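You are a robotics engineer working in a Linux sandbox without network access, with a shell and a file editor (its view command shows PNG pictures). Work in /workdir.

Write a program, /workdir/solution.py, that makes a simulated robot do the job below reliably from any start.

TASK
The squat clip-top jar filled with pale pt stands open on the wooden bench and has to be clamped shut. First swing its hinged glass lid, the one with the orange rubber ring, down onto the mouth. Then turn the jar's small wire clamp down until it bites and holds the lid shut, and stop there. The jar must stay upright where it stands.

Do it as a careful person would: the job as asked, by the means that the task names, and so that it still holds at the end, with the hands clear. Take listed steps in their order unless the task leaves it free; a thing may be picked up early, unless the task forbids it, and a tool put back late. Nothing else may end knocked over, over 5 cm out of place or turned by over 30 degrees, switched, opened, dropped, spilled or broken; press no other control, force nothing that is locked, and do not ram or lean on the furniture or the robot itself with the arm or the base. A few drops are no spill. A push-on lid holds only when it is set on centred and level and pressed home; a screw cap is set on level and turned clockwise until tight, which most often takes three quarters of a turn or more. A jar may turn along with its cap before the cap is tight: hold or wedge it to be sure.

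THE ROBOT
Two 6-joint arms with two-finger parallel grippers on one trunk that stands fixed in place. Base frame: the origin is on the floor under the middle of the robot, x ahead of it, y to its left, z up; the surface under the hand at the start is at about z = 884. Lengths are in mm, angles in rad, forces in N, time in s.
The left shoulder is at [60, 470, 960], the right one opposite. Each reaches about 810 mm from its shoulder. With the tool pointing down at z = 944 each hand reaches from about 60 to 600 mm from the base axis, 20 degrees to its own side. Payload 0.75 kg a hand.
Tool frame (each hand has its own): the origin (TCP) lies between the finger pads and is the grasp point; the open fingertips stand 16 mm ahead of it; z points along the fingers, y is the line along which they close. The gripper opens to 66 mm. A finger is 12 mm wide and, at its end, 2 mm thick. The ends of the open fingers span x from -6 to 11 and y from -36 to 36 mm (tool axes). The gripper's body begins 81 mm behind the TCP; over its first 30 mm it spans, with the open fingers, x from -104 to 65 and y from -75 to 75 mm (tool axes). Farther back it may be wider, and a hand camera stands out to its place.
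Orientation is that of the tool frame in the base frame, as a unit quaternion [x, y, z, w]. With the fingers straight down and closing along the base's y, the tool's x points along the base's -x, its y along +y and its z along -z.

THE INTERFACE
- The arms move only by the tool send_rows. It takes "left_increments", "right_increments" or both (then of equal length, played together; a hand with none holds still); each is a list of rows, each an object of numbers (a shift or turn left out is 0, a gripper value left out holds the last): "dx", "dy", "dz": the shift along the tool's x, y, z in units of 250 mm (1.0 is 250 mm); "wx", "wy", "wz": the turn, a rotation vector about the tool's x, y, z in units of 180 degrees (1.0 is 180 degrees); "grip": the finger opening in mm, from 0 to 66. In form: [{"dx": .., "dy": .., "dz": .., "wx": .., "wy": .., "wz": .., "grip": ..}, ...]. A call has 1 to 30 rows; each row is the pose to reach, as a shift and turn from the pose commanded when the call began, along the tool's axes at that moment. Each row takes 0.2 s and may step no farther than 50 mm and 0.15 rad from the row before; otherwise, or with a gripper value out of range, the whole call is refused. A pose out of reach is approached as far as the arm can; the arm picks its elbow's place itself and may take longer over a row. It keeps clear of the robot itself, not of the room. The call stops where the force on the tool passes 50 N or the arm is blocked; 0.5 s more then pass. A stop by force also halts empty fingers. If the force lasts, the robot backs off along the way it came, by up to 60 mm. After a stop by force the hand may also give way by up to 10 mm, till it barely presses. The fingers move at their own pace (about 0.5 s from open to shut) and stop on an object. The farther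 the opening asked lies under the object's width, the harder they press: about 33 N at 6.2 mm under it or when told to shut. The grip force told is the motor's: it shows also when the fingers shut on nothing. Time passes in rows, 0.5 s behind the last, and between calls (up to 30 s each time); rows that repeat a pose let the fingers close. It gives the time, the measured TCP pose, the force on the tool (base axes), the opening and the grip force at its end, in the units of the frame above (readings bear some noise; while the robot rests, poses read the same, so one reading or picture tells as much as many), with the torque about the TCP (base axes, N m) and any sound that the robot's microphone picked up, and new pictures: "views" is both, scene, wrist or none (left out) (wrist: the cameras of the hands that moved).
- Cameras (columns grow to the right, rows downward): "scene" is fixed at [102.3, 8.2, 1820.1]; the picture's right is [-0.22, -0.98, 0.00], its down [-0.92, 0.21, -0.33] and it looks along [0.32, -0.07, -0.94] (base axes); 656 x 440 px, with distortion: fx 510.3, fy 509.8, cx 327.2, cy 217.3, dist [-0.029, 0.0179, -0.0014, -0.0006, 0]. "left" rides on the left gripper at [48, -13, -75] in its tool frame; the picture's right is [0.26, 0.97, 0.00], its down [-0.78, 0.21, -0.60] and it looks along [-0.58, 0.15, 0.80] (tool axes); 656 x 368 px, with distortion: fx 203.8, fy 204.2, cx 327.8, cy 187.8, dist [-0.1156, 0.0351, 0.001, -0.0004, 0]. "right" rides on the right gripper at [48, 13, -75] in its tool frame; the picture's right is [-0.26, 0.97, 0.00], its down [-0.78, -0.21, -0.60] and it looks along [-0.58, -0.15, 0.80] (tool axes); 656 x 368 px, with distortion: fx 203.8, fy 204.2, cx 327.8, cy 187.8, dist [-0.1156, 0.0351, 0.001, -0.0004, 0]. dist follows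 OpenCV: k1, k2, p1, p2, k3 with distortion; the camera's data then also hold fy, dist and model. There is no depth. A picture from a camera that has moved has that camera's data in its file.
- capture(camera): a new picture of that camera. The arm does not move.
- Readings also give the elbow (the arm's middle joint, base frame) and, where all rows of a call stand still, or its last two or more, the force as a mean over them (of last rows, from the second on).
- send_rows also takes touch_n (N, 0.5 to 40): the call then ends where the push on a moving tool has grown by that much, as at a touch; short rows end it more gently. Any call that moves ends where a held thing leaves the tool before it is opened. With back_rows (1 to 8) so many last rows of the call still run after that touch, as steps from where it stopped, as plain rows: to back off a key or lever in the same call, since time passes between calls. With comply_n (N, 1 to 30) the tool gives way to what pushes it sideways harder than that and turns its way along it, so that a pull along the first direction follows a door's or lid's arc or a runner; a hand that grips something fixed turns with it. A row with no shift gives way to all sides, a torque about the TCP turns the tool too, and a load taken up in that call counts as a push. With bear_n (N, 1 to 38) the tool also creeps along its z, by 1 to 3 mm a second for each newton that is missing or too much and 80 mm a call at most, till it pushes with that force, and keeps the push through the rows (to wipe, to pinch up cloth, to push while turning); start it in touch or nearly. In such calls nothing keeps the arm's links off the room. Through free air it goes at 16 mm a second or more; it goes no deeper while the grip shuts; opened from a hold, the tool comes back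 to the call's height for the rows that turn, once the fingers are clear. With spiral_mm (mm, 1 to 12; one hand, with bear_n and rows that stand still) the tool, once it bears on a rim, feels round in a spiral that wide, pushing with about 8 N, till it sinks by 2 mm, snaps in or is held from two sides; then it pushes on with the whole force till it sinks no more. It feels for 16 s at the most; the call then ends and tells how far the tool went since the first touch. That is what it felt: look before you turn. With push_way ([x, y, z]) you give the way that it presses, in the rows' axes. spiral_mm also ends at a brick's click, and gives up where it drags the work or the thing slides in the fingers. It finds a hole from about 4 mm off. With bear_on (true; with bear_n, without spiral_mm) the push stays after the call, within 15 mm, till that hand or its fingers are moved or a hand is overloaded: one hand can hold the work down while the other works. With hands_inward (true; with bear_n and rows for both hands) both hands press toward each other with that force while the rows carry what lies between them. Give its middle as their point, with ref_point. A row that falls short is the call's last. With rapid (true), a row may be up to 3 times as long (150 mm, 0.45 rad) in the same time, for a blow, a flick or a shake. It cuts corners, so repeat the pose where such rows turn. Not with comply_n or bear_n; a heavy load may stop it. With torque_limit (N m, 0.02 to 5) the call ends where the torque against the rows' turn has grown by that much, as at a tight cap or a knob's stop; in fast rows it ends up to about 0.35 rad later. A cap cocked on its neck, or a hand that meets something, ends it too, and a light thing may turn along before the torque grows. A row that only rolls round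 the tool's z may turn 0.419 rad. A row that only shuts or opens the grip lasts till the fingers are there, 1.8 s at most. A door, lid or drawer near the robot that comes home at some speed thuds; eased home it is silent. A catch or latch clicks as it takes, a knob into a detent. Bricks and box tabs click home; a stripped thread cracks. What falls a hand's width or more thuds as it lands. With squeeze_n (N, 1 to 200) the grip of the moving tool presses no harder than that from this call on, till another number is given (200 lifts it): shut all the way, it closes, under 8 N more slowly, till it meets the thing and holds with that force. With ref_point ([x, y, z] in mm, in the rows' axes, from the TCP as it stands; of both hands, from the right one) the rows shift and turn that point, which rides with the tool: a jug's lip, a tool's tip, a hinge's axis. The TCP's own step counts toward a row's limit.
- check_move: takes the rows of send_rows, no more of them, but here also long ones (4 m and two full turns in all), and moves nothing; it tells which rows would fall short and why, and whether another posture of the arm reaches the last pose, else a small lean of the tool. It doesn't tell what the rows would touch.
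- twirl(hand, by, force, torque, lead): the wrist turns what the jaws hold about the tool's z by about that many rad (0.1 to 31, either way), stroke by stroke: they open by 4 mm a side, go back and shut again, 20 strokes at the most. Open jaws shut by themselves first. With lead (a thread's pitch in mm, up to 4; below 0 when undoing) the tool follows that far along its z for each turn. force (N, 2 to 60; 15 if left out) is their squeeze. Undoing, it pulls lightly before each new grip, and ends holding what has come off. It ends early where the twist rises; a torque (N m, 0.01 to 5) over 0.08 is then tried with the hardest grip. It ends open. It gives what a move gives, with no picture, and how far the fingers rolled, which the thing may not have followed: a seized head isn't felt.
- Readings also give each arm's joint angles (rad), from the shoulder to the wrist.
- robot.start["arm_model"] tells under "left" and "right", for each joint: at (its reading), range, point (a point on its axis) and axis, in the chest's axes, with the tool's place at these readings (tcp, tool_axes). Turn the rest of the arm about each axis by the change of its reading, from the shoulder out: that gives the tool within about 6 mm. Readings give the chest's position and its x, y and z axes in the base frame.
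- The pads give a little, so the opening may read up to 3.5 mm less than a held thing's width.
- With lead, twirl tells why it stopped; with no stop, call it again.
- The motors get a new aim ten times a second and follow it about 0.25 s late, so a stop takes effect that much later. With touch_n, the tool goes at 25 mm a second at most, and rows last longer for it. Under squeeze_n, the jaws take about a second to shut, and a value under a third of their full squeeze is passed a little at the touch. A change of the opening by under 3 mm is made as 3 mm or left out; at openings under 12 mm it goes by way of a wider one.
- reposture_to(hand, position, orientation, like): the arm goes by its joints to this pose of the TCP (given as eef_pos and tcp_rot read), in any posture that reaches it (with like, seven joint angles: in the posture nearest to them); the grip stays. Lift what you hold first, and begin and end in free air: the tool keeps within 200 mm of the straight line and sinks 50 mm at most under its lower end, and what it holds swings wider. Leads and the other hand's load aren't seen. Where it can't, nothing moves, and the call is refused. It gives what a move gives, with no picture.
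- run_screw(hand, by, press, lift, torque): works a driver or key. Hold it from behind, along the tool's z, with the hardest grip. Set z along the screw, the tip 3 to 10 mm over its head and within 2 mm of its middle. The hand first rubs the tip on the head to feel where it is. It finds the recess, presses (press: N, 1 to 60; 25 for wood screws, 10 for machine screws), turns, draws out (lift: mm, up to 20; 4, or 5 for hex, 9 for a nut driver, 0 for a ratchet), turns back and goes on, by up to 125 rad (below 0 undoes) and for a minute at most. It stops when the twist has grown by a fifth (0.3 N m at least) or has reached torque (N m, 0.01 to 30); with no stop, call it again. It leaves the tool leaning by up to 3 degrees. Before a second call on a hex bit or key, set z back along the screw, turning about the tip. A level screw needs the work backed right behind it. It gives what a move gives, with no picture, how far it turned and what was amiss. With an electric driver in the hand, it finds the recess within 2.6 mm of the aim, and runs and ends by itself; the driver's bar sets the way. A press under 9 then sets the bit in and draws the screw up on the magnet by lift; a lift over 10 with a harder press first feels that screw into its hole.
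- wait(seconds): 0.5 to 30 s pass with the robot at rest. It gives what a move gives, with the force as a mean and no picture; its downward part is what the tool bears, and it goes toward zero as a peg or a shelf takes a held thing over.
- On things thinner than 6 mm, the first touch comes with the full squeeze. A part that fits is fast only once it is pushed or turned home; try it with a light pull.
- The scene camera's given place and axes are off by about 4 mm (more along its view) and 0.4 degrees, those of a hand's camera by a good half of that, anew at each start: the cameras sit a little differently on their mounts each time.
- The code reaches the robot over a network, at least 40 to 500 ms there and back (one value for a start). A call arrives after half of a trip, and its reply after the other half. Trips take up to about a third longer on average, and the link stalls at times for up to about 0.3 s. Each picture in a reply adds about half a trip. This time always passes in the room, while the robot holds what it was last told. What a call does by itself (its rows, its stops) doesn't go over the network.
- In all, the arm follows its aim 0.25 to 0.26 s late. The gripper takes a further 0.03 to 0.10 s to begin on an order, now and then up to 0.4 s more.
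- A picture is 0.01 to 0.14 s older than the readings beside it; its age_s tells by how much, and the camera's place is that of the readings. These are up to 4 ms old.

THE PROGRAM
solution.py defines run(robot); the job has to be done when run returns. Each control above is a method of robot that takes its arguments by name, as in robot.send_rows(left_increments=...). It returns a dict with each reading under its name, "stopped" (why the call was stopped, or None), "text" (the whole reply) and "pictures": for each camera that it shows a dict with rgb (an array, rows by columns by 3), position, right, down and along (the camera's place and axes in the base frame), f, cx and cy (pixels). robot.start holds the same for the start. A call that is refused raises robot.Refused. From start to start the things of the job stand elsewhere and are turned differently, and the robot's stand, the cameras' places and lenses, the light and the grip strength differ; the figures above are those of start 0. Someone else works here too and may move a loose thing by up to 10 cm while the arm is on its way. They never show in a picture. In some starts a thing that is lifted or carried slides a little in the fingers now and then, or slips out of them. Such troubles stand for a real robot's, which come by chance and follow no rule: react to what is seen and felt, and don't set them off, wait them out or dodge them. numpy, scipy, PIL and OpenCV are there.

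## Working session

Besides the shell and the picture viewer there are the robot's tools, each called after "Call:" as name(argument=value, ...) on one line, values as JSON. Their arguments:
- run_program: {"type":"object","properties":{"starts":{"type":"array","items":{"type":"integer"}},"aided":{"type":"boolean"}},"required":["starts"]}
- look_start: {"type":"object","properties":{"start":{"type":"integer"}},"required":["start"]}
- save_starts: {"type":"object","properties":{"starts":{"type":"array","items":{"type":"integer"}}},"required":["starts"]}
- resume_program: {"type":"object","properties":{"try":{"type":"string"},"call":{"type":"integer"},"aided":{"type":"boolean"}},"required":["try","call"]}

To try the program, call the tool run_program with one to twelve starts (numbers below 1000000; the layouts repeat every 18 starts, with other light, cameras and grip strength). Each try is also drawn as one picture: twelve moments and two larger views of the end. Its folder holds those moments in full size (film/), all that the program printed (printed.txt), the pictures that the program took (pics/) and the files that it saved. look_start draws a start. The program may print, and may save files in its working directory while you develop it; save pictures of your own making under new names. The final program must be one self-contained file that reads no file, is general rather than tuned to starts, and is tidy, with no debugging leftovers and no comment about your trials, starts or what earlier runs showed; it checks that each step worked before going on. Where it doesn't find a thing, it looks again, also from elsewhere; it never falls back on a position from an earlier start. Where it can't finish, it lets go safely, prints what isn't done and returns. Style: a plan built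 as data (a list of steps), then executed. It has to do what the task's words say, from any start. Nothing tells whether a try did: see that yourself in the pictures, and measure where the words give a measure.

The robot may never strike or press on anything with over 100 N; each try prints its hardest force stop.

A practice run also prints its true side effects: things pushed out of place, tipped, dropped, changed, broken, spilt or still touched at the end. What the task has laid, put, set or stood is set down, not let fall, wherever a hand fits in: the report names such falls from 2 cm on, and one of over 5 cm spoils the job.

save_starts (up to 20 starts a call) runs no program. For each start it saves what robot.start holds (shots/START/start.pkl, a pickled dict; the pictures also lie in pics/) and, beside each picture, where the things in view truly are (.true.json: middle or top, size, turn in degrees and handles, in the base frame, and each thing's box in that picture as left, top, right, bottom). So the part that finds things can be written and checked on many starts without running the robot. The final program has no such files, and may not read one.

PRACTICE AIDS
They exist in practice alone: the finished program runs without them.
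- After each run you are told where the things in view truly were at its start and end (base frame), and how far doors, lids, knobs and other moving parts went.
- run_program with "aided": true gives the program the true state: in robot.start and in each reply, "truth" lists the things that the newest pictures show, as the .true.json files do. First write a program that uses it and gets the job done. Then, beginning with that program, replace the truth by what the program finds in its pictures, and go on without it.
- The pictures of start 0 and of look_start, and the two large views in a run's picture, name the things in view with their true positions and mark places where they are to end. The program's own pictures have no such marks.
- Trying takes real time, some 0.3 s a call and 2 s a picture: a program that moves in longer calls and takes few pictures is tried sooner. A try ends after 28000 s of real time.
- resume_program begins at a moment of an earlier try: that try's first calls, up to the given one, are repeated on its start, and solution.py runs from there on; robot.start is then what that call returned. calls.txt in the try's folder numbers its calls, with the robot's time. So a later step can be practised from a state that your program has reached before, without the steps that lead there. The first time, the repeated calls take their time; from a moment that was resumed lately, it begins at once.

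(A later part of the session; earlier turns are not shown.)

```bash
cd /workdir && cat src/d_kin.py src/e_hand.py src/f_plan.py
```

```text
# ---------------------------------------------------------------------------- the arms

JOINTS = [0, 1, 3, 4, 5, 6]                                  # the readings that are real joints
BENT = np.array([0, 0, np.pi / 2, 0, np.pi / 2, 0])          # forearm level, fingers down
TIP = 16.0                                                   # fingertips ahead of the TCP
OPEN = 66.0
CAMERA = np.array([48, 0, -75 - TIP])                        # a hand's camera, from the fingertips
GAZE = np.array([-0.2, 0, 0.98])                             # where the open fingers leave it a free view

# Balls (x, y, z, radius) in the tool frame that cover the shut fingers and the rest of the hand.
FINGER_BALLS = np.array([[0, 0, 11, 6], [0, 0, 2, 9], [0, 0, -9, 12], [0, 0, -23, 17],
                         [0, 0, -40, 23], [0, 0, -60, 33]])
BODY_BALLS = np.array([[0, -56, -95, 25], [0, -25, -97, 28], [0, 25, -97, 28], [0, 56, -95, 25],
                       [54, -13, -84, 15], [54, 13, -84, 15], [-92, 0, -125, 36], [-48, 0, -135, 26],
                       [0, 0, -135, 36], [0, 0, -170, 36], [0, 0, -205, 40]])
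FOREARM_SHARES, FOREARM_RADIUS = np.linspace(0, 0.85, 6), 38.0
RADII = np.r_[FINGER_BALLS[:, 3], FINGER_BALLS[:, 3], BODY_BALLS[:, 3], [FOREARM_RADIUS] * len(FOREARM_SHARES)]
IS_FINGER = np.arange(len(RADII)) < 2 * len(FINGER_BALLS)


class Chain:
    """Kinematics of one arm, for single postures or arrays of them.  Positions are the fingertips'."""

    def __init__(self, start, side):
        model = start["arm_model"][side]
        chest, origin = np.array(start["chest axes"]).T, np.array(start["chest position"])
        self.limits = np.array(model["range"])[JOINTS]
        self.at = np.array(model["at"])[JOINTS]
        self.points = np.array(model["point"])[JOINTS] @ chest.T + origin
        self.axes = np.array(model["axis"])[JOINTS] @ chest.T
        self.axes /= length(self.axes)[:, None]
        self.tool = Rotation.from_matrix(chest @ np.array(model["tool_axes"]).T).as_matrix()
        self.tip = chest @ model["tcp"] + origin + TIP * self.tool[:, 2]
        self.tip, self.tool, self.points, self.axes = self.links(BENT)
        self.at = BENT
        self.shoulder = self.points[1]

    def links(self, q):
        """Fingertip, tool axes, and a point and the axis of each joint."""
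        rot, shift = turn(UP, 0 * q[..., 0]), 0 * q[..., :3]
        points, axes = [], []
        for i, (point, axis) in enumerate(zip(self.points, self.axes)):
            points.append(rot @ point + shift)
            axes.append(rot @ axis)
            rot = rot @ turn(axis, q[..., i] - self.at[i])
            shift = points[-1] - rot @ point
        return rot @ self.tip + shift, rot @ self.tool, np.stack(points, -2), np.stack(axes, -2)

    def pose(self, q):
        return self.links(q)[:2]

    def posture(self, tip, tool):
        """Joint angles with the elbow up; NaN where the pose is out of reach."""
        a = self.axes
        upper, fore = self.points[2] - self.shoulder, self.points[4] - self.points[2]
        rest = tool @ self.tool.T
        reach = tip + rest @ (self.points[4] - self.tip) - self.shoulder
        cosine = (length(reach) ** 2 - upper @ upper - fore @ fore) / (2 * length(upper) * length(fore))
        q0 = angle_about(a[0], upper + fore, reach)
        q2 = np.arccos(np.where(np.abs(cosine) < 1, cosine, np.nan)) - angle_about(a[2], upper, fore)
        q1 = angle_about(a[1], upper + turn(a[2], q2) @ fore, apply(turn(a[0], -q0), reach))
        rest = back(turn(a[0], q0) @ turn(a[1], q1) @ turn(a[2], q2)) @ rest
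        q3 = angle_about(a[3], a[5], rest @ a[5])
        rest = turn(a[3], -q3) @ rest
        q4 = angle_about(a[4], a[5], rest @ a[5])
        q5 = angle_about(a[5], a[4], turn(a[4], -q4) @ rest @ a[4])
        return np.stack([q0, q1, q2, q3, q4, q5], -1) + BENT

    def slack(self, q):
        """Angle left to the nearest joint limit, to a stretched elbow or to a straight wrist."""
        low = np.maximum(self.limits[:, 0], [-np.pi, -np.pi, 0.4, -np.pi, 0.2, -np.pi])
        return np.nan_to_num(np.minimum(q - low, self.limits[:, 1] - q).min(-1), nan=-1.0)

    def balls(self, q, opening=0.0):
        """Middles of the balls (see RADII) that cover the hand and the forearm."""
        tip, tool, points, _ = self.links(q)
        spread = Y * opening / 2
        hand = np.vstack([FINGER_BALLS[:, :3] - spread, FINGER_BALLS[:, :3] + spread, BODY_BALLS[:, :3]])
        elbow, wrist = points[..., 2:3, :], points[..., 4:5, :]
        return np.concatenate([tip[..., None, :] + (hand - TIP * UP) @ back(tool),
                               elbow + (wrist - elbow) * FOREARM_SHARES[:, None]], -2)

    def leaning(self, point, tilt, swing=0.0, roll=0.0):
        """Tool axes: fingers down, tilted away from the shoulder, swung aside and rolled."""
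        heading = angle_about(UP, X, point - self.shoulder) + swing
        return turn(UP, heading) @ turn(Y, np.pi - np.asarray(tilt)) @ turn(UP, roll)


# How far a command has to lie from each joint to move it down or up, before anything is learnt.
JOINT_LAG = np.array([[-3, -17, -13, -4, -6, -4], [3, 15, 3, 4, 2, 4]]) / 1000
JOINT_STIFFNESS = np.array([300, 250, 415, 100, 250, 100]) * 1000


class Hand:
    """One arm: turns postures and forces into commands that make up for its soft, dragging joints."""

    def __init__(self, start, side):
        self.side, self.chain = side, Chain(start, side)
        self.read(start)
        self.relax()
        self.offset = np.zeros(3)                            # true minus read place of the fingertips
        self.stance = None                                   # tool axes for the work at hand
        self.way_out = None                                  # shift that frees the fingers from the jar

    def read(self, reply):
        self.q = np.array(reply[f"{self.side}_joint angles"])[JOINTS]
        self.opening = reply[f"{self.side}_finger_gap"]
        self.tip, self.tool = self.chain.pose(self.q)

    def relax(self):
        """Take it that the arm is commanded to where it is, as at the start and after a stop."""
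        self.aim = self.sent = self.q
        self.lag, self.heading, self.push = JOINT_LAG.copy(), np.zeros(6), np.zeros(3)

    def balls(self):
        return self.chain.balls(self.q, self.opening)

    def goal(self):
        """Where the fingertips are truly meant to be."""
        return self.chain.pose(self.aim)[0] + self.offset

    def miss(self):
        return self.tip - self.chain.pose(self.aim)[0]

    def posture(self, tip, tool):
        """The posture, or postures, that truly bring the fingertips there."""
        q = self.chain.posture(tip - self.offset, tool)
        if np.min(self.chain.slack(q)) < -0.05:
            raise Trouble(f"the {self.side} hand cannot reach its place")
        return q

    def divide(self, postures, step, twist):
        """The same way in pieces of at most that length and that turn, without its first posture."""
        pieces = []
        for a, b in zip(postures, postures[1:]):
            tips, tools = self.chain.pose(np.linspace(a, b, 9))
            turns = Rotation.from_matrix(back(tools[:-1]) @ tools[1:]).magnitude()
            count = 8 * max(length(np.diff(tips, axis=0)).max() / step, turns.max() / twist)
            pieces += list(np.linspace(a, b, int(count) + 2)[1:])
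        return pieces

    def commands(self, way, push=(0, 0, 0)):
        """Commands that lead along the way while the fingertips' force changes to `push`."""
        commands = []
        for q, force in zip(way, np.linspace(self.push, push, len(way) + 1)[1:]):
            self.heading = np.clip(self.heading + (q - self.aim) / 0.0015, -1, 1)
            lag = self.lag[0] + (self.lag[1] - self.lag[0]) * (1 + self.heading) / 2
            tip, _, points, axes = self.chain.links(q)
            commands.append(q + lag + np.cross(axes, tip - points) @ force / JOINT_STIFFNESS)
            self.aim, self.push = q, force
        return self.divide([self.sent, *commands, commands[-1]], 44.0, 0.14)

    def rows(self, commands):
        tips, tools = self.chain.pose(np.array([self.sent, *commands]))
        centres = tips - TIP * tools[..., 2]
        shifts = (centres[1:] - centres[0]) @ tools[0] / 250
        turns = Rotation.from_matrix(tools[0].T @ tools[1:]).as_rotvec() / np.pi
        self.sent = commands[-1]
        return [dict(zip(("dx", "dy", "dz", "wx", "wy", "wz"), row)) for row in np.hstack([shifts, turns]).tolist()]

    def learn(self):
        """After a move through free air: correct the lag of each joint for the way it went."""
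        went = np.array([self.heading < -0.9, self.heading > 0.9])
        self.lag += 0.6 * went * np.clip(self.aim - self.q, -0.025, 0.025)


# ---------------------------------------------------------------------------- choosing the moves

# Points on the outside of the shut fingers, from the fingertips, in tool axes.
FINGER_HULL = np.array([[i * (6 + 0.24 * depth), j * (2 + 0.3 * depth), -depth]
                        for depth in (0, 4, 8, 13, 19, 26, 34, 44, 56, 70)
                        for i in (-1, 0, 1) for j in (-1, 0, 1) if i or j])
LID_ANGLES = np.radians(np.linspace(125, 9, 12))
CLAMP_ANGLES = np.radians(np.linspace(80, 10, 8))
# Tilts, swings and rolls of a hand (see Chain.leaning) from which one is picked for each job.
STANCES = np.radians(list(itertools.product(range(10, 81, 7), range(-75, 76, 15), range(-150, 151, 30))))


def touch(jar, part, spot, tool):
    """The fingertip place at which the fingers just touch the outside of the lid or the lever."""
    normal = UP if part == "lid" else X
    axes = jar.frame(part)[1].T @ tool
    tip = spot + 4 * axes[..., 2] * (1 - normal)
    hull = tip[..., None, :] + FINGER_HULL @ back(axes)
    over = length(hull[..., :2]) < JAR_RADIUS if part == "lid" else np.abs(hull[..., 1]) < LEVER_HALF[1] + 2
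    lift = np.where(over, (spot - hull) @ normal, 0).max(-1)
    return jar.place(part, tip + lift[..., None] * normal)


def lid_way(jar, tool):
    """From behind the open lid over the hinge down to the mouth."""
    tips = [touch(replace(jar, lid=angle), "lid", [15, 0, LID_TOP], tool) for angle in LID_ANGLES]
    return np.array([tips[0] - 32 * jar.front - 8 * UP, *tips])


def clamp_way(jar, tool):
    """From above the lever down to where it begins to bite, ending near its free end."""
    tips = [touch(replace(jar, clamp=angle), "clamp", PIVOT + [4, 0, -arm], tool)
            for angle, arm in zip(CLAMP_ANGLES, np.linspace(27, 32.5, len(CLAMP_ANGLES)))]
    return np.array([tips[0] + 5 * jar.front + 25 * UP, *tips])


def hold_way(jar, tool):
    """From above the shut lid down onto it, a little towards the hinge."""
    tip = touch(replace(jar, lid=0), "lid", [-8, 0, LID_TOP], tool)
    return np.array([tip + 35 * UP, tip])


def view_point(jar, tool, distance=200):
    """The fingertip place from which the hand's camera sees the jar between the open fingers."""
    focus = jar.place("body", [-25, 0, 20] if jar.is_open else [22, 0, -8])
    return focus - apply(tool, CAMERA + (distance + 35 * jar.is_open) * GAZE)


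def clearance(balls, jar, touched=(), other=None):
    """The least room between an arm and the jar, whatever stands on the bench, and the other arm."""
    room = jar.gap(balls) - RADII - 16
    parts = [part for part in ("body", "lid", "clamp") if part not in touched]
    room[..., IS_FINGER] = jar.gap(balls[..., IS_FINGER, :], parts) - RADII[IS_FINGER]
    aside = length((balls - jar.place("body", [30, 0, 0]))[..., :2])
    floor = jar.bench + np.interp(aside, [60, 90], [15, CLUTTER_HEIGHT])
    least = np.minimum(room, balls[..., 2] - RADII - floor).min(-1)
    return least if other is None else np.minimum(least, distance_between(balls, other) - 20)


def distance_between(balls, other):
    """The least distance between two arms; fingers may come nearer to each other than bodies."""
    apart = length(balls[..., :, None, :] - other[..., None, :, :]) - RADII[:, None] - RADII
    return (apart + 10 * IS_FINGER[:, None] + 10 * IS_FINGER).min((-1, -2))


def rate_stances(chain, jar, way, touched):
    """Tool axes, cost and the arm's balls along the way, for each stance that can follow the way."""
    tools = chain.leaning(jar.mouth, *STANCES.T)
    q = chain.posture(np.concatenate([way(jar, tools), view_point(jar, tools)[None]]), tools)
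    slack = chain.slack(q).min(0)
    able = (slack > 0.04) & (np.ptp(np.nan_to_num(q), axis=0).max(-1) < 1.5)
    tools, q, slack, (_, swing, roll) = tools[able], q[:, able], slack[able], STANCES[able].T
    balls = chain.balls(q)
    room = clearance(balls, jar, touched).min(0)
    beyond = (balls[..., 0] + RADII).max((0, -1), initial=0) - jar.mouth[0]
    cost = (12 * np.maximum(0.3 - slack, 0) + 0.1 * np.maximum(15 - room, 0) + 0.5 * np.maximum(3 - room, 0)
            + 0.02 * np.maximum(beyond - 90, 0) + 0.6 * swing ** 2 + 0.15 * np.abs(roll))
    return tools, cost, balls


def choose_lid_stance(hands, jar):
    """The hand and the tool axes that meet the back of the open lid most squarely."""
    options = []
    for hand in hands:
        tools, cost, _ = rate_stances(hand.chain, jar, lid_way, ["lid"])
        facing = -tools[..., 2] @ replace(jar, lid=LID_OPEN).frame("lid")[1][:, 2]
        options += zip(cost + 5 * np.maximum(0.3 - facing, 0), itertools.repeat(hand), tools)
    if not options:
        raise Trouble("the lid is out of reach")
    return min(options, key=lambda option: option[0])[1:]


def choose_clamp_stances(hands, jar):
    """(hand, tool axes) for the clamp and for the lid, such that the two arms keep apart."""
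    options = []
    for pusher, holder in (hands, hands[::-1]):
        tools, cost, balls = rate_stances(pusher.chain, jar, clamp_way, ["clamp"])
        cost += 8 * np.maximum(0.45 + tools[..., 2] @ jar.front, 0)
        holds, hold_cost, hold_balls = rate_stances(holder.chain, jar, hold_way, ["lid"])
        edge, flat, end = np.abs(holds[:, 2]).T              # the fingers' ends and flats grip, their edges slip
        hold_cost += 2 * (1 - end) + 40 * np.maximum(np.minimum(0.84 - end, 1.6 * edge - flat), 0)
        best = np.argsort(hold_cost)[:150]
        for i in np.argsort(cost)[:40 if len(best) else 0]:
            apart = distance_between(balls[[0, -2, -1], i][:, None], hold_balls[1, best]).min(0)
            apart = np.minimum(apart, distance_between(balls[-1, i], hold_balls[:, best]).min(0))
            total = cost[i] + hold_cost[best] + 0.04 * np.maximum(70 - apart, 0) + 0.3 * np.maximum(40 - apart, 0)
            options.append((total.min(), (pusher, tools[i]), (holder, holds[best[total.argmin()]])))
    if not options:
        raise Trouble("the jar is out of reach of the two hands")
    return min(options, key=lambda option: option[0])[1:]


def sight_gap(eye, jar, balls):
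    """How far the balls of an arm keep from the line of sight to the jar."""
    line = (eye - jar.mouth)[..., None, :]
    share = np.clip(np.sum((balls - jar.mouth) * line, -1) / np.sum(line * line, -1), 0, 1)
    return (length(balls - jar.mouth - share[..., None] * line) - RADII).min(-1)


def watch_posture(chain, jar, others, eye):
    """A posture from which to watch the jar, high above it and clear of the other arm and camera."""
    tools = chain.leaning(jar.mouth, *STANCES.T)
    tips = view_point(jar, tools, 270)
    q, cameras = chain.posture(tips, tools), tips + apply(tools, CAMERA)
    able = chain.slack(q) > 0.1
    if not able.any():
        return rest_posture(chain)
    q, cameras, (_, swing, roll) = q[able], cameras[able], STANCES[able].T
    balls, sight = chain.balls(q, OPEN), (cameras - jar.mouth) / length(cameras - jar.mouth)[:, None]
    wishes = [(130, (balls[..., 2] - RADII).min(-1) - jar.mouth[2], 0.3),
              (80, np.min([distance_between(balls, other) for other in others], 0), 0.3),
              (0, jar.mouth[0] + 40 - (balls[..., 0] + RADII).max(-1), 0.05),
              (70, sight_gap(cameras, jar, others[0]), 0.03),
              (90, sight_gap(eye, jar, balls), 0.01),
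              (0.4, sight @ -jar.frame("lid")[1][:, 2] if jar.is_open else 1, 6),
              (0.3, chain.slack(q), 10)]
    cost = sum(weight * np.maximum(wanted - value, 0) for wanted, value, weight in wishes)
    return q[np.argmin(cost + 0.6 * swing ** 2 + 0.3 * np.abs(roll))]


def rest_posture(chain):
    """Drawn back high over the bench's edge, out of the way of the other arm and the cameras."""
    tip = chain.shoulder + [220, -np.sign(chain.shoulder[1]) * 130, 190]
    return chain.posture(tip, chain.leaning(tip, 0.3))


def route(hand, goal, jar, other):
    """The shortest of some ways to the goal that keeps clear of the jar and of the other arm."""
    chain = hand.chain

    def detours(q):
        tip, tool = chain.pose(q)
        away = (tip - jar.mouth) * [1, 1, 0]
        away /= max(length(away), 30)
        shifts = [-70 * tool[:, 2], 40 * away - 70 * tool[:, 2], 30 * away + 70 * UP - 30 * tool[:, 2],
                  110 * UP - 60 * tool[:, 2]]
        return [[]] + [[via] for via in chain.posture(tip + shifts, tool) if chain.slack(via) > 0]

    ends = clearance(chain.balls(np.array([hand.aim, goal]), hand.opening), jar, other=other.balls())
    options = []
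    for legs in itertools.product(detours(hand.aim), ([], [rest_posture(chain)]), detours(goal)):
        way = [hand.aim, *itertools.chain(*legs), goal]
        balls = chain.balls(np.vstack([np.linspace(a, b, 14) for a, b in zip(way, way[1:])]), hand.opening)
        travel = np.r_[0, np.cumsum(length(np.diff(balls, axis=0)).max(-1))]
        wanted = np.minimum(np.minimum(ends[0] + 0.1 * travel, ends[1] + 0.1 * (travel[-1] - travel)), 25)
        lacking = np.max(wanted - clearance(balls, jar, other=other.balls()))
        options.append((travel[-1] + 100 * max(lacking - 2, 0), lacking, way[1:]))
    return min(options, key=lambda option: option[0])[1:]
```

```bash
cd /workdir && cat src/g_job.py dbg.py lg.sh ed.py
```

```text
# ---------------------------------------------------------------------------- the robot at work

SURE, PLAIN, FAINT = 0.61, 0.52, 0.44                        # scores of sightings
# Doubts about the jar: x, y, z, yaw, lid, clamp, size.
ANYWHERE = np.array([85, 125, 10, 9, 0.12, 0.2, 0.015])
AROUND = np.array([50, 50, 10, 9, 0.12, 0.2, 0.015])
SHOVED = np.array([40, 40, 2, 0.08, 0.05, 0.15, 0.003])
NEARBY = np.array([15, 15, 1, 0.04, 0.05, 0.15, 0.003])
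KNOWN = np.array([6, 6, 4, 0.025, 0.05, 0.15, 0.003])
WORK_AREA = Jar(np.array([460, 0, 884 + JAR_HEIGHT]), 0.0)   # middle of what both hands reach on the bench


class Job:
    """The robot, what it has learnt about the jar, and what it has done so far."""

    def __init__(self, robot):
        self.robot = robot
        self.hands = [Hand(robot.start, side) for side in SIDES]
        self.eye = np.array(robot.start["pictures"]["scene"]["position"])
        self.jar = self.home = self.worker = None
        self.found = self.clicked = False
        self.presses = 0

    def other(self, hand):
        return self.hands[1 - self.hands.index(hand)]

    @property
    def helper(self):
        return self.other(self.worker)

    def listen(self, reply):
        self.clicked |= any(line.startswith("heard") and "click" in line for line in reply["text"].splitlines())
        return reply

    def drive(self, commands, **fingers):
        """Play the commands of one hand, or of both together."""
        for first in range(0, max(map(len, commands.values())), 30):
            rows = {f"{hand.side}_increments": [dict(row, **fingers) for row in hand.rows(own[first:first + 30])]
                    for hand, own in commands.items() if own[first:]}
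            reply = self.listen(self.robot.send_rows(**rows))
            for hand in self.hands:
                hand.read(reply)
            if reply["stopped"] or any(np.abs(hand.q - hand.sent).max() > 0.2 for hand in commands):
                for hand in self.hands:
                    hand.relax()
                raise Trouble(f"an arm was held up ({reply['stopped'] or 'it fell short'})")

    def move(self, hand, postures, step=22.0, free=True):
        """Go through the postures, `step` mm a row."""
        self.drive({hand: hand.commands(hand.divide([hand.aim, *postures], step, 0.11))})
        if free:
            hand.learn()

    def travel(self, hand, goal):
        """Go round the jar and the other arm, which first makes room if it has to and may."""
        other, jar = self.other(hand), self.jar or WORK_AREA
        lacking, way = route(hand, goal, jar, other)
        if lacking > 8 and other.way_out is None:
            self.move(other, route(other, rest_posture(other.chain), jar, hand)[1])
            way = route(hand, goal, jar, other)[1]
        self.move(hand, way)

    def grip(self, hand, opening):
        for _ in range(3):
            if abs(hand.opening - opening) < 5:
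                return
            self.drive({hand: [hand.sent] * 4}, grip=opening)
        raise Trouble(f"the {hand.side} fingers do not follow")

    def limber(self, hands):
        """Rock the joints a little in free air, to learn how much they drag in this posture."""
        homes = {hand: hand.aim for hand in hands}
        for by in (0.015, -0.015, 0.02, 0):
            self.drive({hand: hand.commands(np.linspace(hand.aim, home + by * np.array([1, -1, 1, 1, -1, 1]), 4)[1:])
                        for hand, home in homes.items()})
            for hand in hands:
                hand.learn()

    def picture(self, hand=None):
        """A new picture of that hand's camera or else of the fixed one."""
        name = hand.side if hand else "scene"
        data = self.listen(self.robot.capture(camera=name))["pictures"][name]
        return Picture(data, (5, 0.05), hand.tip - 80 * hand.tool[:, 2]) if hand else Picture(data)

    def look(self, hand):
        """Update the jar and the hand's offset; whether the fixed camera and the hand's showed the jar."""
        far = find(self.picture(), [self.jar], NEARBY, 4)
        if far.score > PLAIN:
            self.jar = replace(self.jar, mouth=far.jar.mouth, yaw=(far if self.jar.is_open else self).jar.yaw)
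        near = find(self.picture(hand), variants(self.jar, [self.jar.lid]), KNOWN, 6)
        if near.score > FAINT:
            self.jar = replace(self.jar, yaw=near.jar.yaw, clamp=near.jar.clamp)
            hand.offset = near.truly(hand.tip) - hand.tip + self.jar.mouth - near.jar.mouth
        return far.score > PLAIN, near.score > FAINT

    def sees(self, hand, within=12.0):
        """Whether the jar still shows where it was."""
        before = self.jar.mouth - hand.offset
        return any(self.look(hand)) and length(self.jar.mouth - hand.offset - before) < within


# ---------------------------------------------------------------------------- the steps

def variants(jar, lids):
    """The jar with each of these lid angles, its clamp as believed or else still up."""
    clamps = [jar.clamp] if jar.clamp > CLAMP_OPEN - 0.3 else [jar.clamp, CLAMP_OPEN]
    return [replace(jar, lid=lid, clamp=clamp) for clamp in clamps for lid in lids]


def search(picture, spot, doubt, last):
    """The best sighting round that spot; one that goes with what was last known is preferred."""
    if last is None:
        return find(picture, variants(spot, [LID_OPEN, LID_OPEN - 0.4]), doubt, 12)
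    anew = find(picture, variants(spot, [LID_OPEN, LID_OPEN - 0.4, 0]), doubt, 12)
    kept = find(picture, variants(last, [LID_OPEN, 0]), SHOVED, 6)
    return anew if anew.score > kept.score + 0.06 else kept


def most_credible(sightings):
    """Credit and jar of the best sighting, where agreement between two cameras counts extra."""
    def credit(seen):
        return seen.score + 0.12 * any(
            other.score > FAINT and length(other.picture.position - seen.picture.position) > 100
            and length(other.jar.place("lid", RING_MARKS) - seen.jar.place("lid", RING_MARKS)).max() < 30
            for other in sightings)

    best = max(sightings, key=credit)
    return credit(best), best.jar


def find_jar(job):
    """Look with the fixed camera and, while that leaves doubt, with the hands from several places."""
    sightings = [search(job.picture(), WORK_AREA, ANYWHERE, job.jar)]
    for shift in (None, None, [0, -130, 0], [0, 130, 0], [100, -60, 0], [-60, 60, 0], None):
        credit, best = most_credible(sightings)
        if credit > SURE:
            break
        spot = best if shift is None else replace(WORK_AREA, mouth=WORK_AREA.mouth + shift)
        job.worker = job.helper if job.worker else min(job.hands, key=lambda hand: length(hand.tip - spot.mouth))
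        job.travel(job.helper, rest_posture(job.helper.chain))
        job.travel(job.worker, watch_posture(job.worker.chain, spot, [job.helper.balls()], job.eye))
        job.grip(job.worker, OPEN)
        sightings += [search(job.picture(job.worker), replace(spot, clamp=CLAMP_OPEN), AROUND, job.jar),
                      search(job.picture(), WORK_AREA, ANYWHERE, job.jar)]
    credit, best = most_credible(sightings)
    job.found = credit > FAINT
    if job.found:
        job.jar = best if best.is_open else replace(best, lid=0)


def reach_behind_lid(job):
    job.worker, job.worker.stance = choose_lid_stance(job.hands, job.jar)
    hand, watcher = job.worker, job.helper
    hand.offset = watcher.offset = np.zeros(3)
    ready = hand.posture(view_point(job.jar, hand.stance), hand.stance)
    way = hand.posture(lid_way(job.jar, hand.stance), hand.stance)
    job.travel(watcher, watch_posture(watcher.chain, job.jar, hand.chain.balls(np.array([*way[::3], ready])), job.eye))
    job.grip(watcher, OPEN)
    job.grip(hand, 0)
    job.travel(hand, ready)
    job.limber([hand])
    if not job.sees(watcher, within=35):
        raise Trouble("the jar is no longer where it was")
    job.travel(hand, hand.posture(lid_way(job.jar, hand.stance)[0], hand.stance))


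def swing_lid(job):
    hand = job.worker
    hand.way_out = 30 * UP - 10 * hand.stance[:, 2]
    job.move(hand, hand.posture(lid_way(job.jar, hand.stance), hand.stance), step=6)
    back_off(job, hand)
    job.jar = replace(job.jar, lid=0)
    job.travel(hand, hand.posture(view_point(job.jar, hand.stance), hand.stance))


def face_jar(job):
    """Bring both hands to where they see the jar, already turned as they will work."""
    first = job.worker or job.hands[0]
    (job.worker, job.worker.stance), (_, job.helper.stance) = choose_clamp_stances(job.hands, job.jar)
    for hand in (first, job.other(first), first):
        hand.offset = np.zeros(3)
        goal = hand.posture(view_point(job.jar, hand.stance), hand.stance)
        if np.abs(goal - hand.aim).max() > 0.01:
            job.travel(hand, goal)
        job.grip(hand, OPEN)
    job.limber(job.hands)


def reach_over_lid(job):
    hand = job.helper
    job.grip(hand, 0)
    job.travel(hand, hand.posture(hold_way(job.jar, hand.stance)[0], hand.stance))


def hold_lid(job):
    """Come down on the lid and lean on it from wherever it stops the fingers."""
    hand = job.helper
    hand.way_out = 35 * UP
    job.move(hand, [hand.posture(hand.goal() - hand.way_out, hand.stance)], 4, free=False)
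    hand.heading[1:3] = 1                                    # shoulder and elbow bear down, however they came
    job.drive({hand: hand.commands([hand.aim] * 6, -12 * UP)})
    if hand.miss()[2] < -14:
        raise Trouble("the fingers did not meet the lid")
    hand.aim = hand.q
    job.drive({hand: hand.commands([hand.aim] * 3, -20 * UP)})


def put_back(job):
    """Slide the jar back under the holding fingers to where it stood before the clamp was first pressed."""
    hand, shift = job.helper, (job.home - job.jar.mouth) * [1, 1, 0]
    way = hand.divide([hand.aim, hand.posture(hand.goal() + shift, hand.stance)], 2, 0.1)
    job.drive({hand: hand.commands(way, 7 * shift / length(shift) - 20 * UP)})
    job.jar = replace(job.jar, mouth=job.jar.mouth + shift + hand.miss() * [1, 1, 0])
    hand.aim, hand.heading[1:3] = hand.q, 1
    job.drive({hand: hand.commands([hand.aim] * 3, -20 * UP)})


def lower_clamp(job):
    hand = job.worker
    if not job.look(hand)[1]:
        raise Trouble("the hand's camera does not show the clamp")
    way = hand.posture(clamp_way(job.jar, hand.stance) + (0, 4, -4)[job.presses % 3] * UP, hand.stance)
    job.grip(hand, 0)
    job.travel(hand, way[0])
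    hand.way_out = 20 * job.jar.front - 15 * hand.stance[:, 2]
    job.jar, job.clicked = replace(job.jar, clamp=CLAMP_ANGLES[-1]), False
    for piece in (way[1:3], way[3:6], way[6:8], way[8:]):
        job.move(hand, piece, 3, free=len(piece) > 1)


def press_clamp(job):
    """Push the lever harder and harder until it clicks, while the other hand holds against that."""
    hand, holder, front = job.worker, job.helper, job.jar.front
    start, trim = hand.goal(), np.zeros(3)
    job.home = job.home if job.presses else job.jar.mouth
    job.presses += 1
    for force in (5, 8, 13, 19, 25, 31, 37, 43):
        lacking = start - hand.tip - hand.offset
        advance = lacking @ front
        if job.clicked or advance > 10 + 0.2 * force or length(holder.miss()) > 16:
            break
        trim = np.clip(trim + 0.6 * (lacking - advance * front), -10, 10)
        # Turning along with the lever leaves the work to the wrist, whose joints drag least.
        tool = turn(np.cross(UP, front), 0.003 * max(force - 8, 0)) @ hand.stance
        way = np.linspace(hand.aim, hand.posture(start + trim - (advance + 2) * front, tool), 5)[1:]
        against = 0.5 * force + 0.6 * np.clip(-holder.miss() @ front, -5, 15)
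        job.drive({hand: hand.commands(way, -force * front),
                   holder: holder.commands([holder.aim] * 4, against * front - min(20 + 0.45 * force, 30) * UP)})


def back_off(job, hand):
    if hand.way_out is not None:
        tip = hand.chain.pose(hand.aim)[0]
        goal, hand.way_out = hand.chain.posture(tip + hand.way_out, hand.stance), None
        if hand.chain.slack(goal) > -0.05:
            job.move(hand, [goal], 5)


def let_go(job):
    """Take the force off both hands together, then free the working hand before the holding one."""
    if any(hand.push.any() for hand in job.hands):
        job.drive({hand: hand.commands([hand.aim] * 6, hand.push * UP / 2) for hand in job.hands})
    for hand in (job.worker, job.helper) if job.worker else ():
        if hand.push.any():
            job.drive({hand: hand.commands([hand.aim] * 5)})
        back_off(job, hand)


def stand_back(job):
    let_go(job)
    job.jar = replace(job.jar, clamp=0)
    job.travel(job.helper, rest_posture(job.helper.chain))
    job.travel(job.worker, job.worker.posture(view_point(job.jar, job.worker.stance), job.worker.stance))
    job.grip(job.worker, OPEN)


def withdraw(job):
    let_go(job)
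    for hand in sorted(job.hands, key=lambda hand: -hand.tip[2]):
        if np.abs(rest_posture(hand.chain) - hand.aim).max() > 0.05:
            job.travel(hand, rest_posture(hand.chain))


def lid_open(job):
    return job.jar.is_open


def unclamped(job):
    return not job.clicked or job.jar.clamp > 0.4


def slid(job):
    return unclamped(job) and job.presses > 0 and 12 < length((job.home - job.jar.mouth)[:2]) < 55


@dataclass(frozen=True)
class Step:
    aim: str
    do: callable
    worked: callable
    needed: callable = lambda job: True


RETREAT = Step("take the hands away", withdraw, lambda job: all(length(hand.miss()) < 40 for hand in job.hands))
PLAN = [
    Step("find the jar", find_jar, lambda job: job.found),
    Step("reach behind the lid", reach_behind_lid, lambda job: job.sees(job.helper), lid_open),
    Step("swing the lid shut", swing_lid, lambda job: job.sees(job.helper, within=25), lid_open),
    Step("face the jar with both hands", face_jar, lambda job: job.look(job.worker)[1] and job.look(job.helper)[1], unclamped),
    Step("reach over the lid", reach_over_lid, lambda job: job.sees(job.worker), unclamped),
    Step("hold the lid down", hold_lid, lambda job: job.helper.miss()[2] > -5, unclamped),
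    Step("put the jar back", put_back, lambda job: job.helper.miss()[2] > -5, slid),
    Step("turn the clamp down", lower_clamp, lambda job: length(job.worker.miss()) < 15, unclamped),
    Step("press the clamp until it bites", press_clamp, lambda job: job.clicked, unclamped),
    Step("see that the clamp stays down", stand_back,
         lambda job: any(job.look(job.worker)) and not unclamped(job), unclamped),
    RETREAT,
]
ROUNDS = 5


def carry_out(job, plan):
    """Run the steps that are still needed; what went wrong, or None."""
    for step in plan:
        try:
            if step.needed(job):
                step.do(job)
                if not step.worked(job):
                    raise Trouble("its check failed")
        except (Trouble, job.robot.Refused) as trouble:
            return f"could not {step.aim}: {trouble}"
    return None


def run(robot):
    job = Job(robot)
    for _ in range(ROUNDS):
        failure = carry_out(job, PLAN)
        if failure is None:
            print("Done: the lid is shut and the clamp has clicked home.")
            return
        print(f"Letting go, {failure}.")
        for _ in range(3):
            if carry_out(job, [RETREAT]) is None:
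                break
    print(f"Not done: {failure}.")


import pickle as _pk
LOG=[];TXT=[]
def say(*a): TXT.append(' '.join(map(str,a)))
def tdict(r): return {t['name']:t for t in r.get('truth',[]) if 'jar' in t['name']}
def tstate(r):
    d=tdict(r); j=d.get('pork pate clip jar',{})
    return 'lid %s clamp %s jar %s yaw %s tilt %s %s'%(d.get('clip jar lid',{}).get('now'),d.get('clip jar clamp',{}).get('now'),j.get('centre'),j.get('yaw'),j.get('tilt'),[l for l in r['text'].split('\n') if not l.startswith(('left_','right_','chest','t:','left joints','right joints'))])
class Spy:
    def __init__(s,robot): s.r=robot; s.start=robot.start; s.Refused=robot.Refused; s.last=robot.start; s.state=robot.start; s.tag=''; s.job=None; s.n=0
    def send_rows(s,**kw):
        r=s.r.send_rows(**kw); s.last=s.state=r; s.n+=1; job=s.job; W=turn(UP,job.jar.yaw) if job.jar else np.eye(3); t=''
        for h in job.hands:
            if h.side+'_increments' in kw:
                h.read(r); f=lambda v:str((v@W).round().astype(int).tolist()).replace(' ','')
                t+=' %s%d tip%s miss%s f%s'%(h.side[0],len(kw[h.side+'_increments']),f(h.tip+h.offset-(job.jar.mouth if job.jar else 0)),f(h.miss()),f(np.array(r[h.side+'_ft_force'])))+(' push'+f(h.push) if h.push.any() else '')
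        STATES.append((s.tag,{k:v for k,v in r.items() if k.startswith(('left','right'))},tdict(r),job.jar and vars(job.jar),[h.offset for h in job.hands],job.worker and job.worker.side))
        say('  ',s.n,t,'|',tstate(r).replace('.0','')); return r
    def capture(s,**kw):
        r=s.r.capture(**kw); s.last=r; c=kw['camera']; s.n+=1
        LOG.append(dict(tag=s.tag,camera=c,pic=r['pictures'][c],truth=tdict(r),state={k:v for k,v in s.state.items() if k.startswith(('left','right'))})); return r
STATES=[]
_run,_find,_Job=run,find,Job
def find(picture,guesses,doubt,tries):
    s=_find(picture,guesses,doubt,tries); j=s.jar
    LOG[-1].update(guess=vars(guesses[0]),doubt=doubt,found=vars(j),error=s.error,score=s.score)
    say('   see',LOG[-1]['camera'],'%.2f'%s.score,' '.join('%.2f'%v for v in s.support().values()),j.mouth.round(),'yaw %.0f lid %.0f clamp %.0f size %.3f'%((np.degrees(j.yaw)+270)%360-180,np.degrees(j.lid),np.degrees(j.clamp),j.size),s.error[:3].round(),np.degrees(s.error[3:]).round(1)); return s
class Job(_Job):
    def __init__(s,robot): super().__init__(robot); robot.job=s
def _tagged(f):
    def g(job): job.robot.tag=f.__name__; say(f.__name__); f(job)
    return g
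PLAN=[replace(s,do=_tagged(s.do)) for s in PLAN]
_route=route
def route(hand,*a):
    r=_route(hand,*a); say('   route',hand.side,round(r[0],1),len(r[1])); return r
def run(robot):
    try: _run(Spy(robot))
    finally:
        _pk.dump(dict(start={k:v for k,v in robot.start.items() if k!='pictures'},log=LOG,states=STATES),open('log.pkl','wb')); open('log.txt','w').write('\n'.join(TXT)+'\n')
#!/bin/bash
# compact log: sightings, step names, and moves inside contact steps
awk '/^[a-z]/{step=$1; print; next} /see/{print; next} /route/{if($3>3)print; next} step~/hold_lid|lower_clamp|press_clamp/ && (/push/ || step=="lower_clamp") {print}' runs/$1/log.txt | sed -e 's/  */ /g; s/ tilt 0 \[\]//; s/lid -0 //; s/\. / /g; s/\.\]/]/g; s/size //' 
def sub(f,*pairs):
    s=open(f).read()
    for a,b in pairs:
        assert s.count(a)==1,(f,a,s.count(a))
        s=s.replace(a,b)
    open(f,'w').write(s)
```

```bash
cd /workdir && ls runs/024_start19 runs/024_start19/film; head -c 9000 runs/024_start19/log.txt | sed -e 's/  */ /g'
```

```text
runs/024_start19:
calls.txt
film
film.png
log.pkl
log.txt
pics
printed.txt
solution.py

runs/024_start19/film:
00_0s.png
01_23s.png
02_45s.png
03_76s.png
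04_104s.png
05_123s.png
06_156s.png
07_180s.png
08_211s.png
09_247s.png
10_290s.png
11_326s.png
find_jar
 see scene 0.75 1.00 0.87 0.40 0.36 [515. -42. 964.] yaw 66 lid 125 clamp 79 size 0.992 [-0. 0. 1.] [0.1 0.1 0. ]
reach_behind_lid
 route right -116.0 1
 2 r15 tip[-6,-115,190] miss[3,2,-1] f[-13,-18,-15] | lid 125 clamp 80 jar [506, -40, 913] yaw 66 tilt 0 []
 3 l4 tip[-406,379,178] miss[0,0,0] f[-3,-3,-5] | lid 125 clamp 80 jar [506, -40, 913] yaw 66 tilt 0 []
 route left -25.3 1
 4 l30 tip[-86,135,64] miss[-13,11,4] f[-19,0,-2] | lid 125 clamp 80 jar [506, -40, 913] yaw 66 tilt 0 []
 5 l3 tip[-70,125,54] miss[3,1,-6] f[-15,1,2] | lid 125 clamp 80 jar [506, -40, 913] yaw 66 tilt 0 []
 6 l4 tip[-72,117,54] miss[3,0,-11] f[22,3,-2] | lid 125 clamp 80 jar [506, -40, 913] yaw 66 tilt 0 []
 7 l4 tip[-71,132,50] miss[0,0,-5] f[-20,-3,0] | lid 125 clamp 80 jar [506, -40, 913] yaw 66 tilt 0 []
 8 l4 tip[-75,115,62] miss[0,0,-4] f[18,2,-3] | lid 125 clamp 80 jar [506, -40, 913] yaw 66 tilt 0 []
 9 l4 tip[-73,125,57] miss[0,0,-3] f[-20,-3,0] | lid 125 clamp 80 jar [506, -40, 913] yaw 66 tilt 0 []
 see scene 0.77 1.00 0.89 0.39 0.42 [516. -43. 963.] yaw 66 lid 125 clamp 78 size 0.991 [-0. 0. 1.] [0.1 0. 0. ]
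 see right 0.84 0.98 0.60 0.62 0.89 [511. -43. 963.] yaw 66 lid 125 clamp 80 size 0.992 [3. 0. 0.] [-0.7 -0.2 -3.2]
 route left 0.0 2
 12 l11 tip[-142,-3,28] miss[-2,0,-1] f[-15,5,1] | lid 125 clamp 80 jar [506, -40, 913] yaw 66 tilt 0 []
 see scene 0.77 1.00 0.85 0.40 0.44 [515. -43. 963.] yaw 66 lid 125 clamp 79 size 0.991 [ 0. -0. 1.] [0.1 0.1 0. ]
 see right 0.83 0.98 0.58 0.61 0.87 [511. -43. 963.] yaw 66 lid 125 clamp 80 size 0.992 [ 3. 0. -0.] [-0.7 -0.2 -3.1]
swing_lid
 15 l30 tip[-16,-3,58] miss[-28,0,26] f[-27,3,-2] | lid 86.2 clamp 80 jar [506, -40, 913] yaw 66 tilt 0 []
 16 l9 tip[13,-3,29] miss[1,0,-3] f[-31,4,-1] | lid 86.2 clamp 80 jar [506, -40, 913] yaw 66 tilt 0 []
 17 l8 tip[11,6,57] miss[2,0,-8] f[-3,-1,-9] | lid 86.2 clamp 80 jar [506, -40, 913] yaw 66 tilt 0 []
 route left 0.0 1
 18 l6 tip[-17,94,21] miss[3,1,2] f[27,-1,-4] | lid 86.2 clamp 80 jar [506, -40, 913] yaw 66 tilt 0 []
 see scene 0.24 0.36 0.18 0.15 0.32 [472. -25. 964.] yaw 66 lid 1 clamp 90 size 0.992 [ 3. -1. -2.] [-0.2 -0.5 -0. ]
 see right 0.19 0.19 0.25 0.09 0.33 [512. -41. 964.] yaw 66 lid 1 clamp 87 size 0.992 [ 3. -1. -1.] [-2.5 -4.4 -1.3]
 route right -160.6 1
 21 r14 tip[-86,-367,188] miss[0,-2,2] f[4,9,10] | lid 86.2 clamp 80 jar [506, -40, 913] yaw 66 tilt 0 []
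 route left 0.0 1
 22 l30 tip[-337,215,181] miss[33,-39,-6] f[11,-1,9] | lid 86.2 clamp 80 jar None yaw None tilt None []
 23 l5 tip[-380,252,192] miss[-11,-3,5] f[9,-1,8] | lid 86.2 clamp 80 jar None yaw None tilt None []
find_jar
 see scene 0.53 0.99 0.08 0.06 0.14 [425. -3. 962.] yaw -114 lid 94 clamp 83 size 0.988 [0. 0. 1.] [ 0. 0.2 -0. ]
 see scene 0.28 0.35 0.19 0.14 0.32 [462. -21. 964.] yaw 66 lid 1 clamp 87 size 0.992 [ 1. -0. -1.] [-0.1 -0.1 0. ]
 route left -189.7 1
 25 l2 tip[-380,254,193] miss[-10,-1,6] f[-2,0,-3] | lid 86.2 clamp 80 jar None yaw None tilt None []
 route right -137.8 1
 26 r16 tip[-149,-146,144] miss[0,1,8] f[1,0,7] | lid 86.2 clamp 80 jar [506, -40, 913] yaw 66 tilt 0 []
 see right 0.46 0.86 0.14 0.04 0.03 [410. -5. 956.] yaw -114 lid 94 clamp 80 size 0.986 [0. 0. 2.] [-0.5 -0.8 -0.1]
 see right 0.29 0.37 0.29 0.21 0.42 [598. 53. 963.] yaw 67 lid -1 clamp 73 size 0.991 [-1. -1. -0.] [-4. 0.9 -1.6]
 see scene 0.53 0.99 0.08 0.07 0.14 [425. -3. 962.] yaw -114 lid 94 clamp 83 size 0.988 [0. 0. 1.] [ 0. 0.2 -0. ]
 see scene 0.28 0.35 0.18 0.14 0.34 [462. -21. 964.] yaw 66 lid 1 clamp 86 size 0.992 [ 1. -0. -1.] [-0. -0.1 0. ]
reach_behind_lid
 route left -138.9 1
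 29 l15 tip[82,-57,185] miss[3,-1,-7] f[16,-9,-12] | lid 86.2 clamp 80 jar [506, -40, 913] yaw 66 tilt 0 []
 30 l4 tip[82,-57,185] miss[3,-1,-7] f[15,-8,-12] | lid 86.2 clamp 80 jar [506, -40, 913] yaw 66 tilt 0 []
 31 r4 tip[58,149,144] miss[1,-1,6] f[2,-3,8] | lid 86.2 clamp 80 jar [506, -40, 913] yaw 66 tilt 0 []
 route right 0.0 2
 32 r29 tip[-65,131,44] miss[-2,0,-1] f[-2,1,4] | lid 86.2 clamp 80 jar [506, -40, 913] yaw 66 tilt 0 []
 33 r4 tip[-59,129,39] miss[-1,-1,-8] f[-11,-8,-4] | lid 86.2 clamp 80 jar [506, -40, 913] yaw 66 tilt 0 []
 34 r4 tip[-60,131,43] miss[10,-2,0] f[12,8,2] | lid 86.2 clamp 80 jar [506, -40, 913] yaw 66 tilt 0 []
 35 r4 tip[-57,130,44] miss[0,0,-4] f[-11,-10,-4] | lid 86.2 clamp 80 jar [506, -40, 913] yaw 66 tilt 0 []
 36 r4 tip[-61,132,44] miss[3,0,-1] f[11,7,1] | lid 86.2 clamp 80 jar [506, -40, 913] yaw 66 tilt 0 []
 see scene 0.54 0.99 0.09 0.06 0.13 [425. -3. 962.] yaw -114 lid 94 clamp 84 size 0.988 [ 0. -0. 1.] [ 0. 0.2 -0. ]
 see left 0.44 0.87 0.02 0.12 0.01 [427. -2. 959.] yaw -115 lid 91 clamp 83 size 0.988 [-2. -1. 5.] [-3.3 0.6 -0.2]
 route right 0.5 1
 39 r9 tip[-140,-4,29] miss[-2,0,-2] f[12,16,2] | lid 86.2 clamp 80 jar [506, -40, 913] yaw 66 tilt 0 []
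 see scene 0.54 0.99 0.09 0.06 0.14 [425. -2. 962.] yaw -115 lid 94 clamp 84 size 0.988 [ 0. -0. 1.] [0. 0.2 0. ]
 see left 0.46 0.87 0.02 0.18 0.03 [426. -1. 959.] yaw -115 lid 92 clamp 83 size 0.988 [-1. -1. 4.] [-3. 0.2 -0.6]
swing_lid
 42 r30 tip[-18,-4,59] miss[-29,0,21] f[-12,-15,-3] | lid 125 clamp 79.9 jar [501, -38, 913] yaw 66 tilt 0 []
 43 r8 tip[9,-5,42] miss[-2,-1,4] f[-4,-3,5] | lid 125 clamp 79.9 jar [468, -21, 913] yaw 68 tilt 0 []
 44 r8 tip[9,7,65] miss[1,1,-5] f[-6,-13,-6] | lid 125 clamp 79.9 jar [464, -20, 913] yaw 69 tilt 0 []
 route right 0.0 1
 45 r7 tip[-11,94,17] miss[1,-3,0] f[-7,-12,-6] | lid 125 clamp 79.9 jar [464, -20, 913] yaw 69 tilt 0 []
 see scene 0.41 0.95 0.04 0.09 0.09 [402. 4. 962.] yaw -116 lid 11 clamp 79 size 0.991 [ 2. -0. -7.] [-0.3 -0.8 0. ]
 see left 0.13 0.08 0.64 0.22 0.05 [434. -4. 958.] yaw -115 lid -1 clamp 83 size 0.987 [-7. 1. 6.] [-0. 5.6 -3.9]
 route left -155.1 1
 48 l15 tip[277,-239,200] miss[2,3,4] f[-10,4,9] | lid 125 clamp 79.9 jar [464, -20, 913] yaw 69 tilt 0 []
 route right 0.0 2
 49 r26 tip[-8,372,189] miss[2,5,1] f[-1,-2,-9] | lid 125 clamp 79.9 jar None yaw None tilt None []
find_jar
 see scene 0.81 1.00 0.94 0.40 0.59 [474. -22. 964.] yaw 69 lid 123 clamp 80 size 0.991 [-0. 0. 1.] [ 0.1 0.1 -0. ]
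 see scene 0.44 0.95 0.05 0.09 0.19 [398. 6. 964.] yaw -106 lid 11 clamp 81 size 0.991 [ 0. -0. -7.] [-0.3 -0.7 -0.1]
reach_behind_lid
 route right -142.4 1
 51 r14 tip[-11,-116,193] miss[-4,1,2] f[-10,-17,-13] | lid 125 clamp 79.9 jar [464, -20, 913] yaw 69 tilt 0 []
 52 r4 tip[-12,-113,195] miss[-5,4,4] f[-2,-5,-2] | lid 125 clamp 79.9 jar [464, -20, 913] yaw 69 tilt 0 []
 53 l4 tip[-314,265,189] miss[-3,-3,3] f[9,0,5] | lid 125 clamp 79.9 jar [464, -20, 913] yaw 69 tilt 0 []
 route left 0.0 1
 54 l30 tip[-151,94,87] miss[-54,-23,44] f[3,0,6] | lid 125 clamp 79.9 jar [464, -20, 913] yaw 69 tilt 0 []
 55 l8 tip[-94,122,45] miss[3,5,2] f[2,0,5] | lid 125 clamp 79.9 jar [464, -20, 913] yaw 69 tilt 0 []
 56 l4 tip[-97,117,41] miss[3,5,-4] f[14,2,-5] | lid 125 clamp 79.9 jar [464, -20, 913] yaw 69 tilt 0 []
 57 l4 tip[-92,125,40] miss[1,3,-1] f[-15,-2,2] | lid 125 clamp 79.9 jar [464, -20, 913] yaw 69 tilt 0 []
 58 l4 tip[-100,113,44] miss[2,3,-2] f[16,1,-6] | lid 125 clamp 79.9 jar [464, -20, 913] yaw 69 tilt 0 []
 59 l4 tip[-95,117,43] miss[2,0,-1] f[-14,-1,3] | lid 125 clamp 79.9 jar [464, -20, 913] yaw 69 tilt 0 []
 see scene 0.77 1.00 0.92 0.37 0.39 [474. -23. 964.] yaw 69 lid 124 clamp 80 size 0.991 [-0. 0. 0.] [ 0.1 0.1 -0. ]
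 see right 0.77 0.98 0.62 0.48 0.60 [469. -23. 964.] yaw 69 lid 125 clamp 81 size 0.991 [ 3. -0. 0.] [-0.6 -0. -3.1]
 route left 1.8 1
 62 l7 tip[-136,-2,31] miss[-1,1,-2] f[14,-4,-7] | lid 125 clamp 79.9 jar [464, -21, 913] yaw 70 tilt 0 []
 see scene 0.83 1.00 0.88 0.43 0.69 [474. -23. 964.] yaw 70 lid 123 clamp 80 size 0.991 [-0. 0. 1.] [ 0.1 0.1 -0. ]
 see right 0.79 0.98 0.62 0.50 0.70 [469. -24. 963.] yaw 70 lid 125 clamp 80 size 0.991 [3. 0. 1.] [-0.8 -0.1 -3.1]
swing_lid
 65 l30 tip[-16,-2,57] miss[-28,1,21] f[-17,4,0] | lid 125 clamp 79.9 jar [476, -32, 913] yaw 73 tilt 0 []
 66 l9 tip[11,-3,32] miss[-1,0,-4] f[-19,5,2] | lid 125 clamp 79.9 jar [476, -32, 913] yaw 73 tilt 0 []
 67 l8 tip[9,7,59] miss[2,1,-9] f[19,-8,-5] | lid 125 clamp 79.9 jar [476, -32, 913] yaw 73 tilt 0 []
 route left 0.0 1
 68 l7 tip[-35,87,8] miss[1,0,1] f[18,-3,-6] | lid 125 clamp 79.9 jar [476, -32, 913] yaw 73 tilt 0 []
 see scene 0.17 0.17 0.13 0.04 0.31 [467. -11. 964.] yaw 70 lid -0 clamp 82 size 0.991 [ 0. -1. -1.] [-0.1 -0.1 0.1]
 see right 0.17 0.17 0.21 0.05 0.32 [470. -22. 963.] yaw 71 lid -0 clamp 91 size 0.991 [ 3. -1. 0.] [-0.1 -1.7 -3.5]
 route right -160.0 1
 71 r14 tip[-64,-367,187] miss[3,-6,0] f[7,8,8] | lid 125 clamp 79.9 jar [476, -32, 913] yaw 73 tilt 0 []
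 route left 0.0 1
 72 l30 tip[-271,196,154] miss[33,-82,
```

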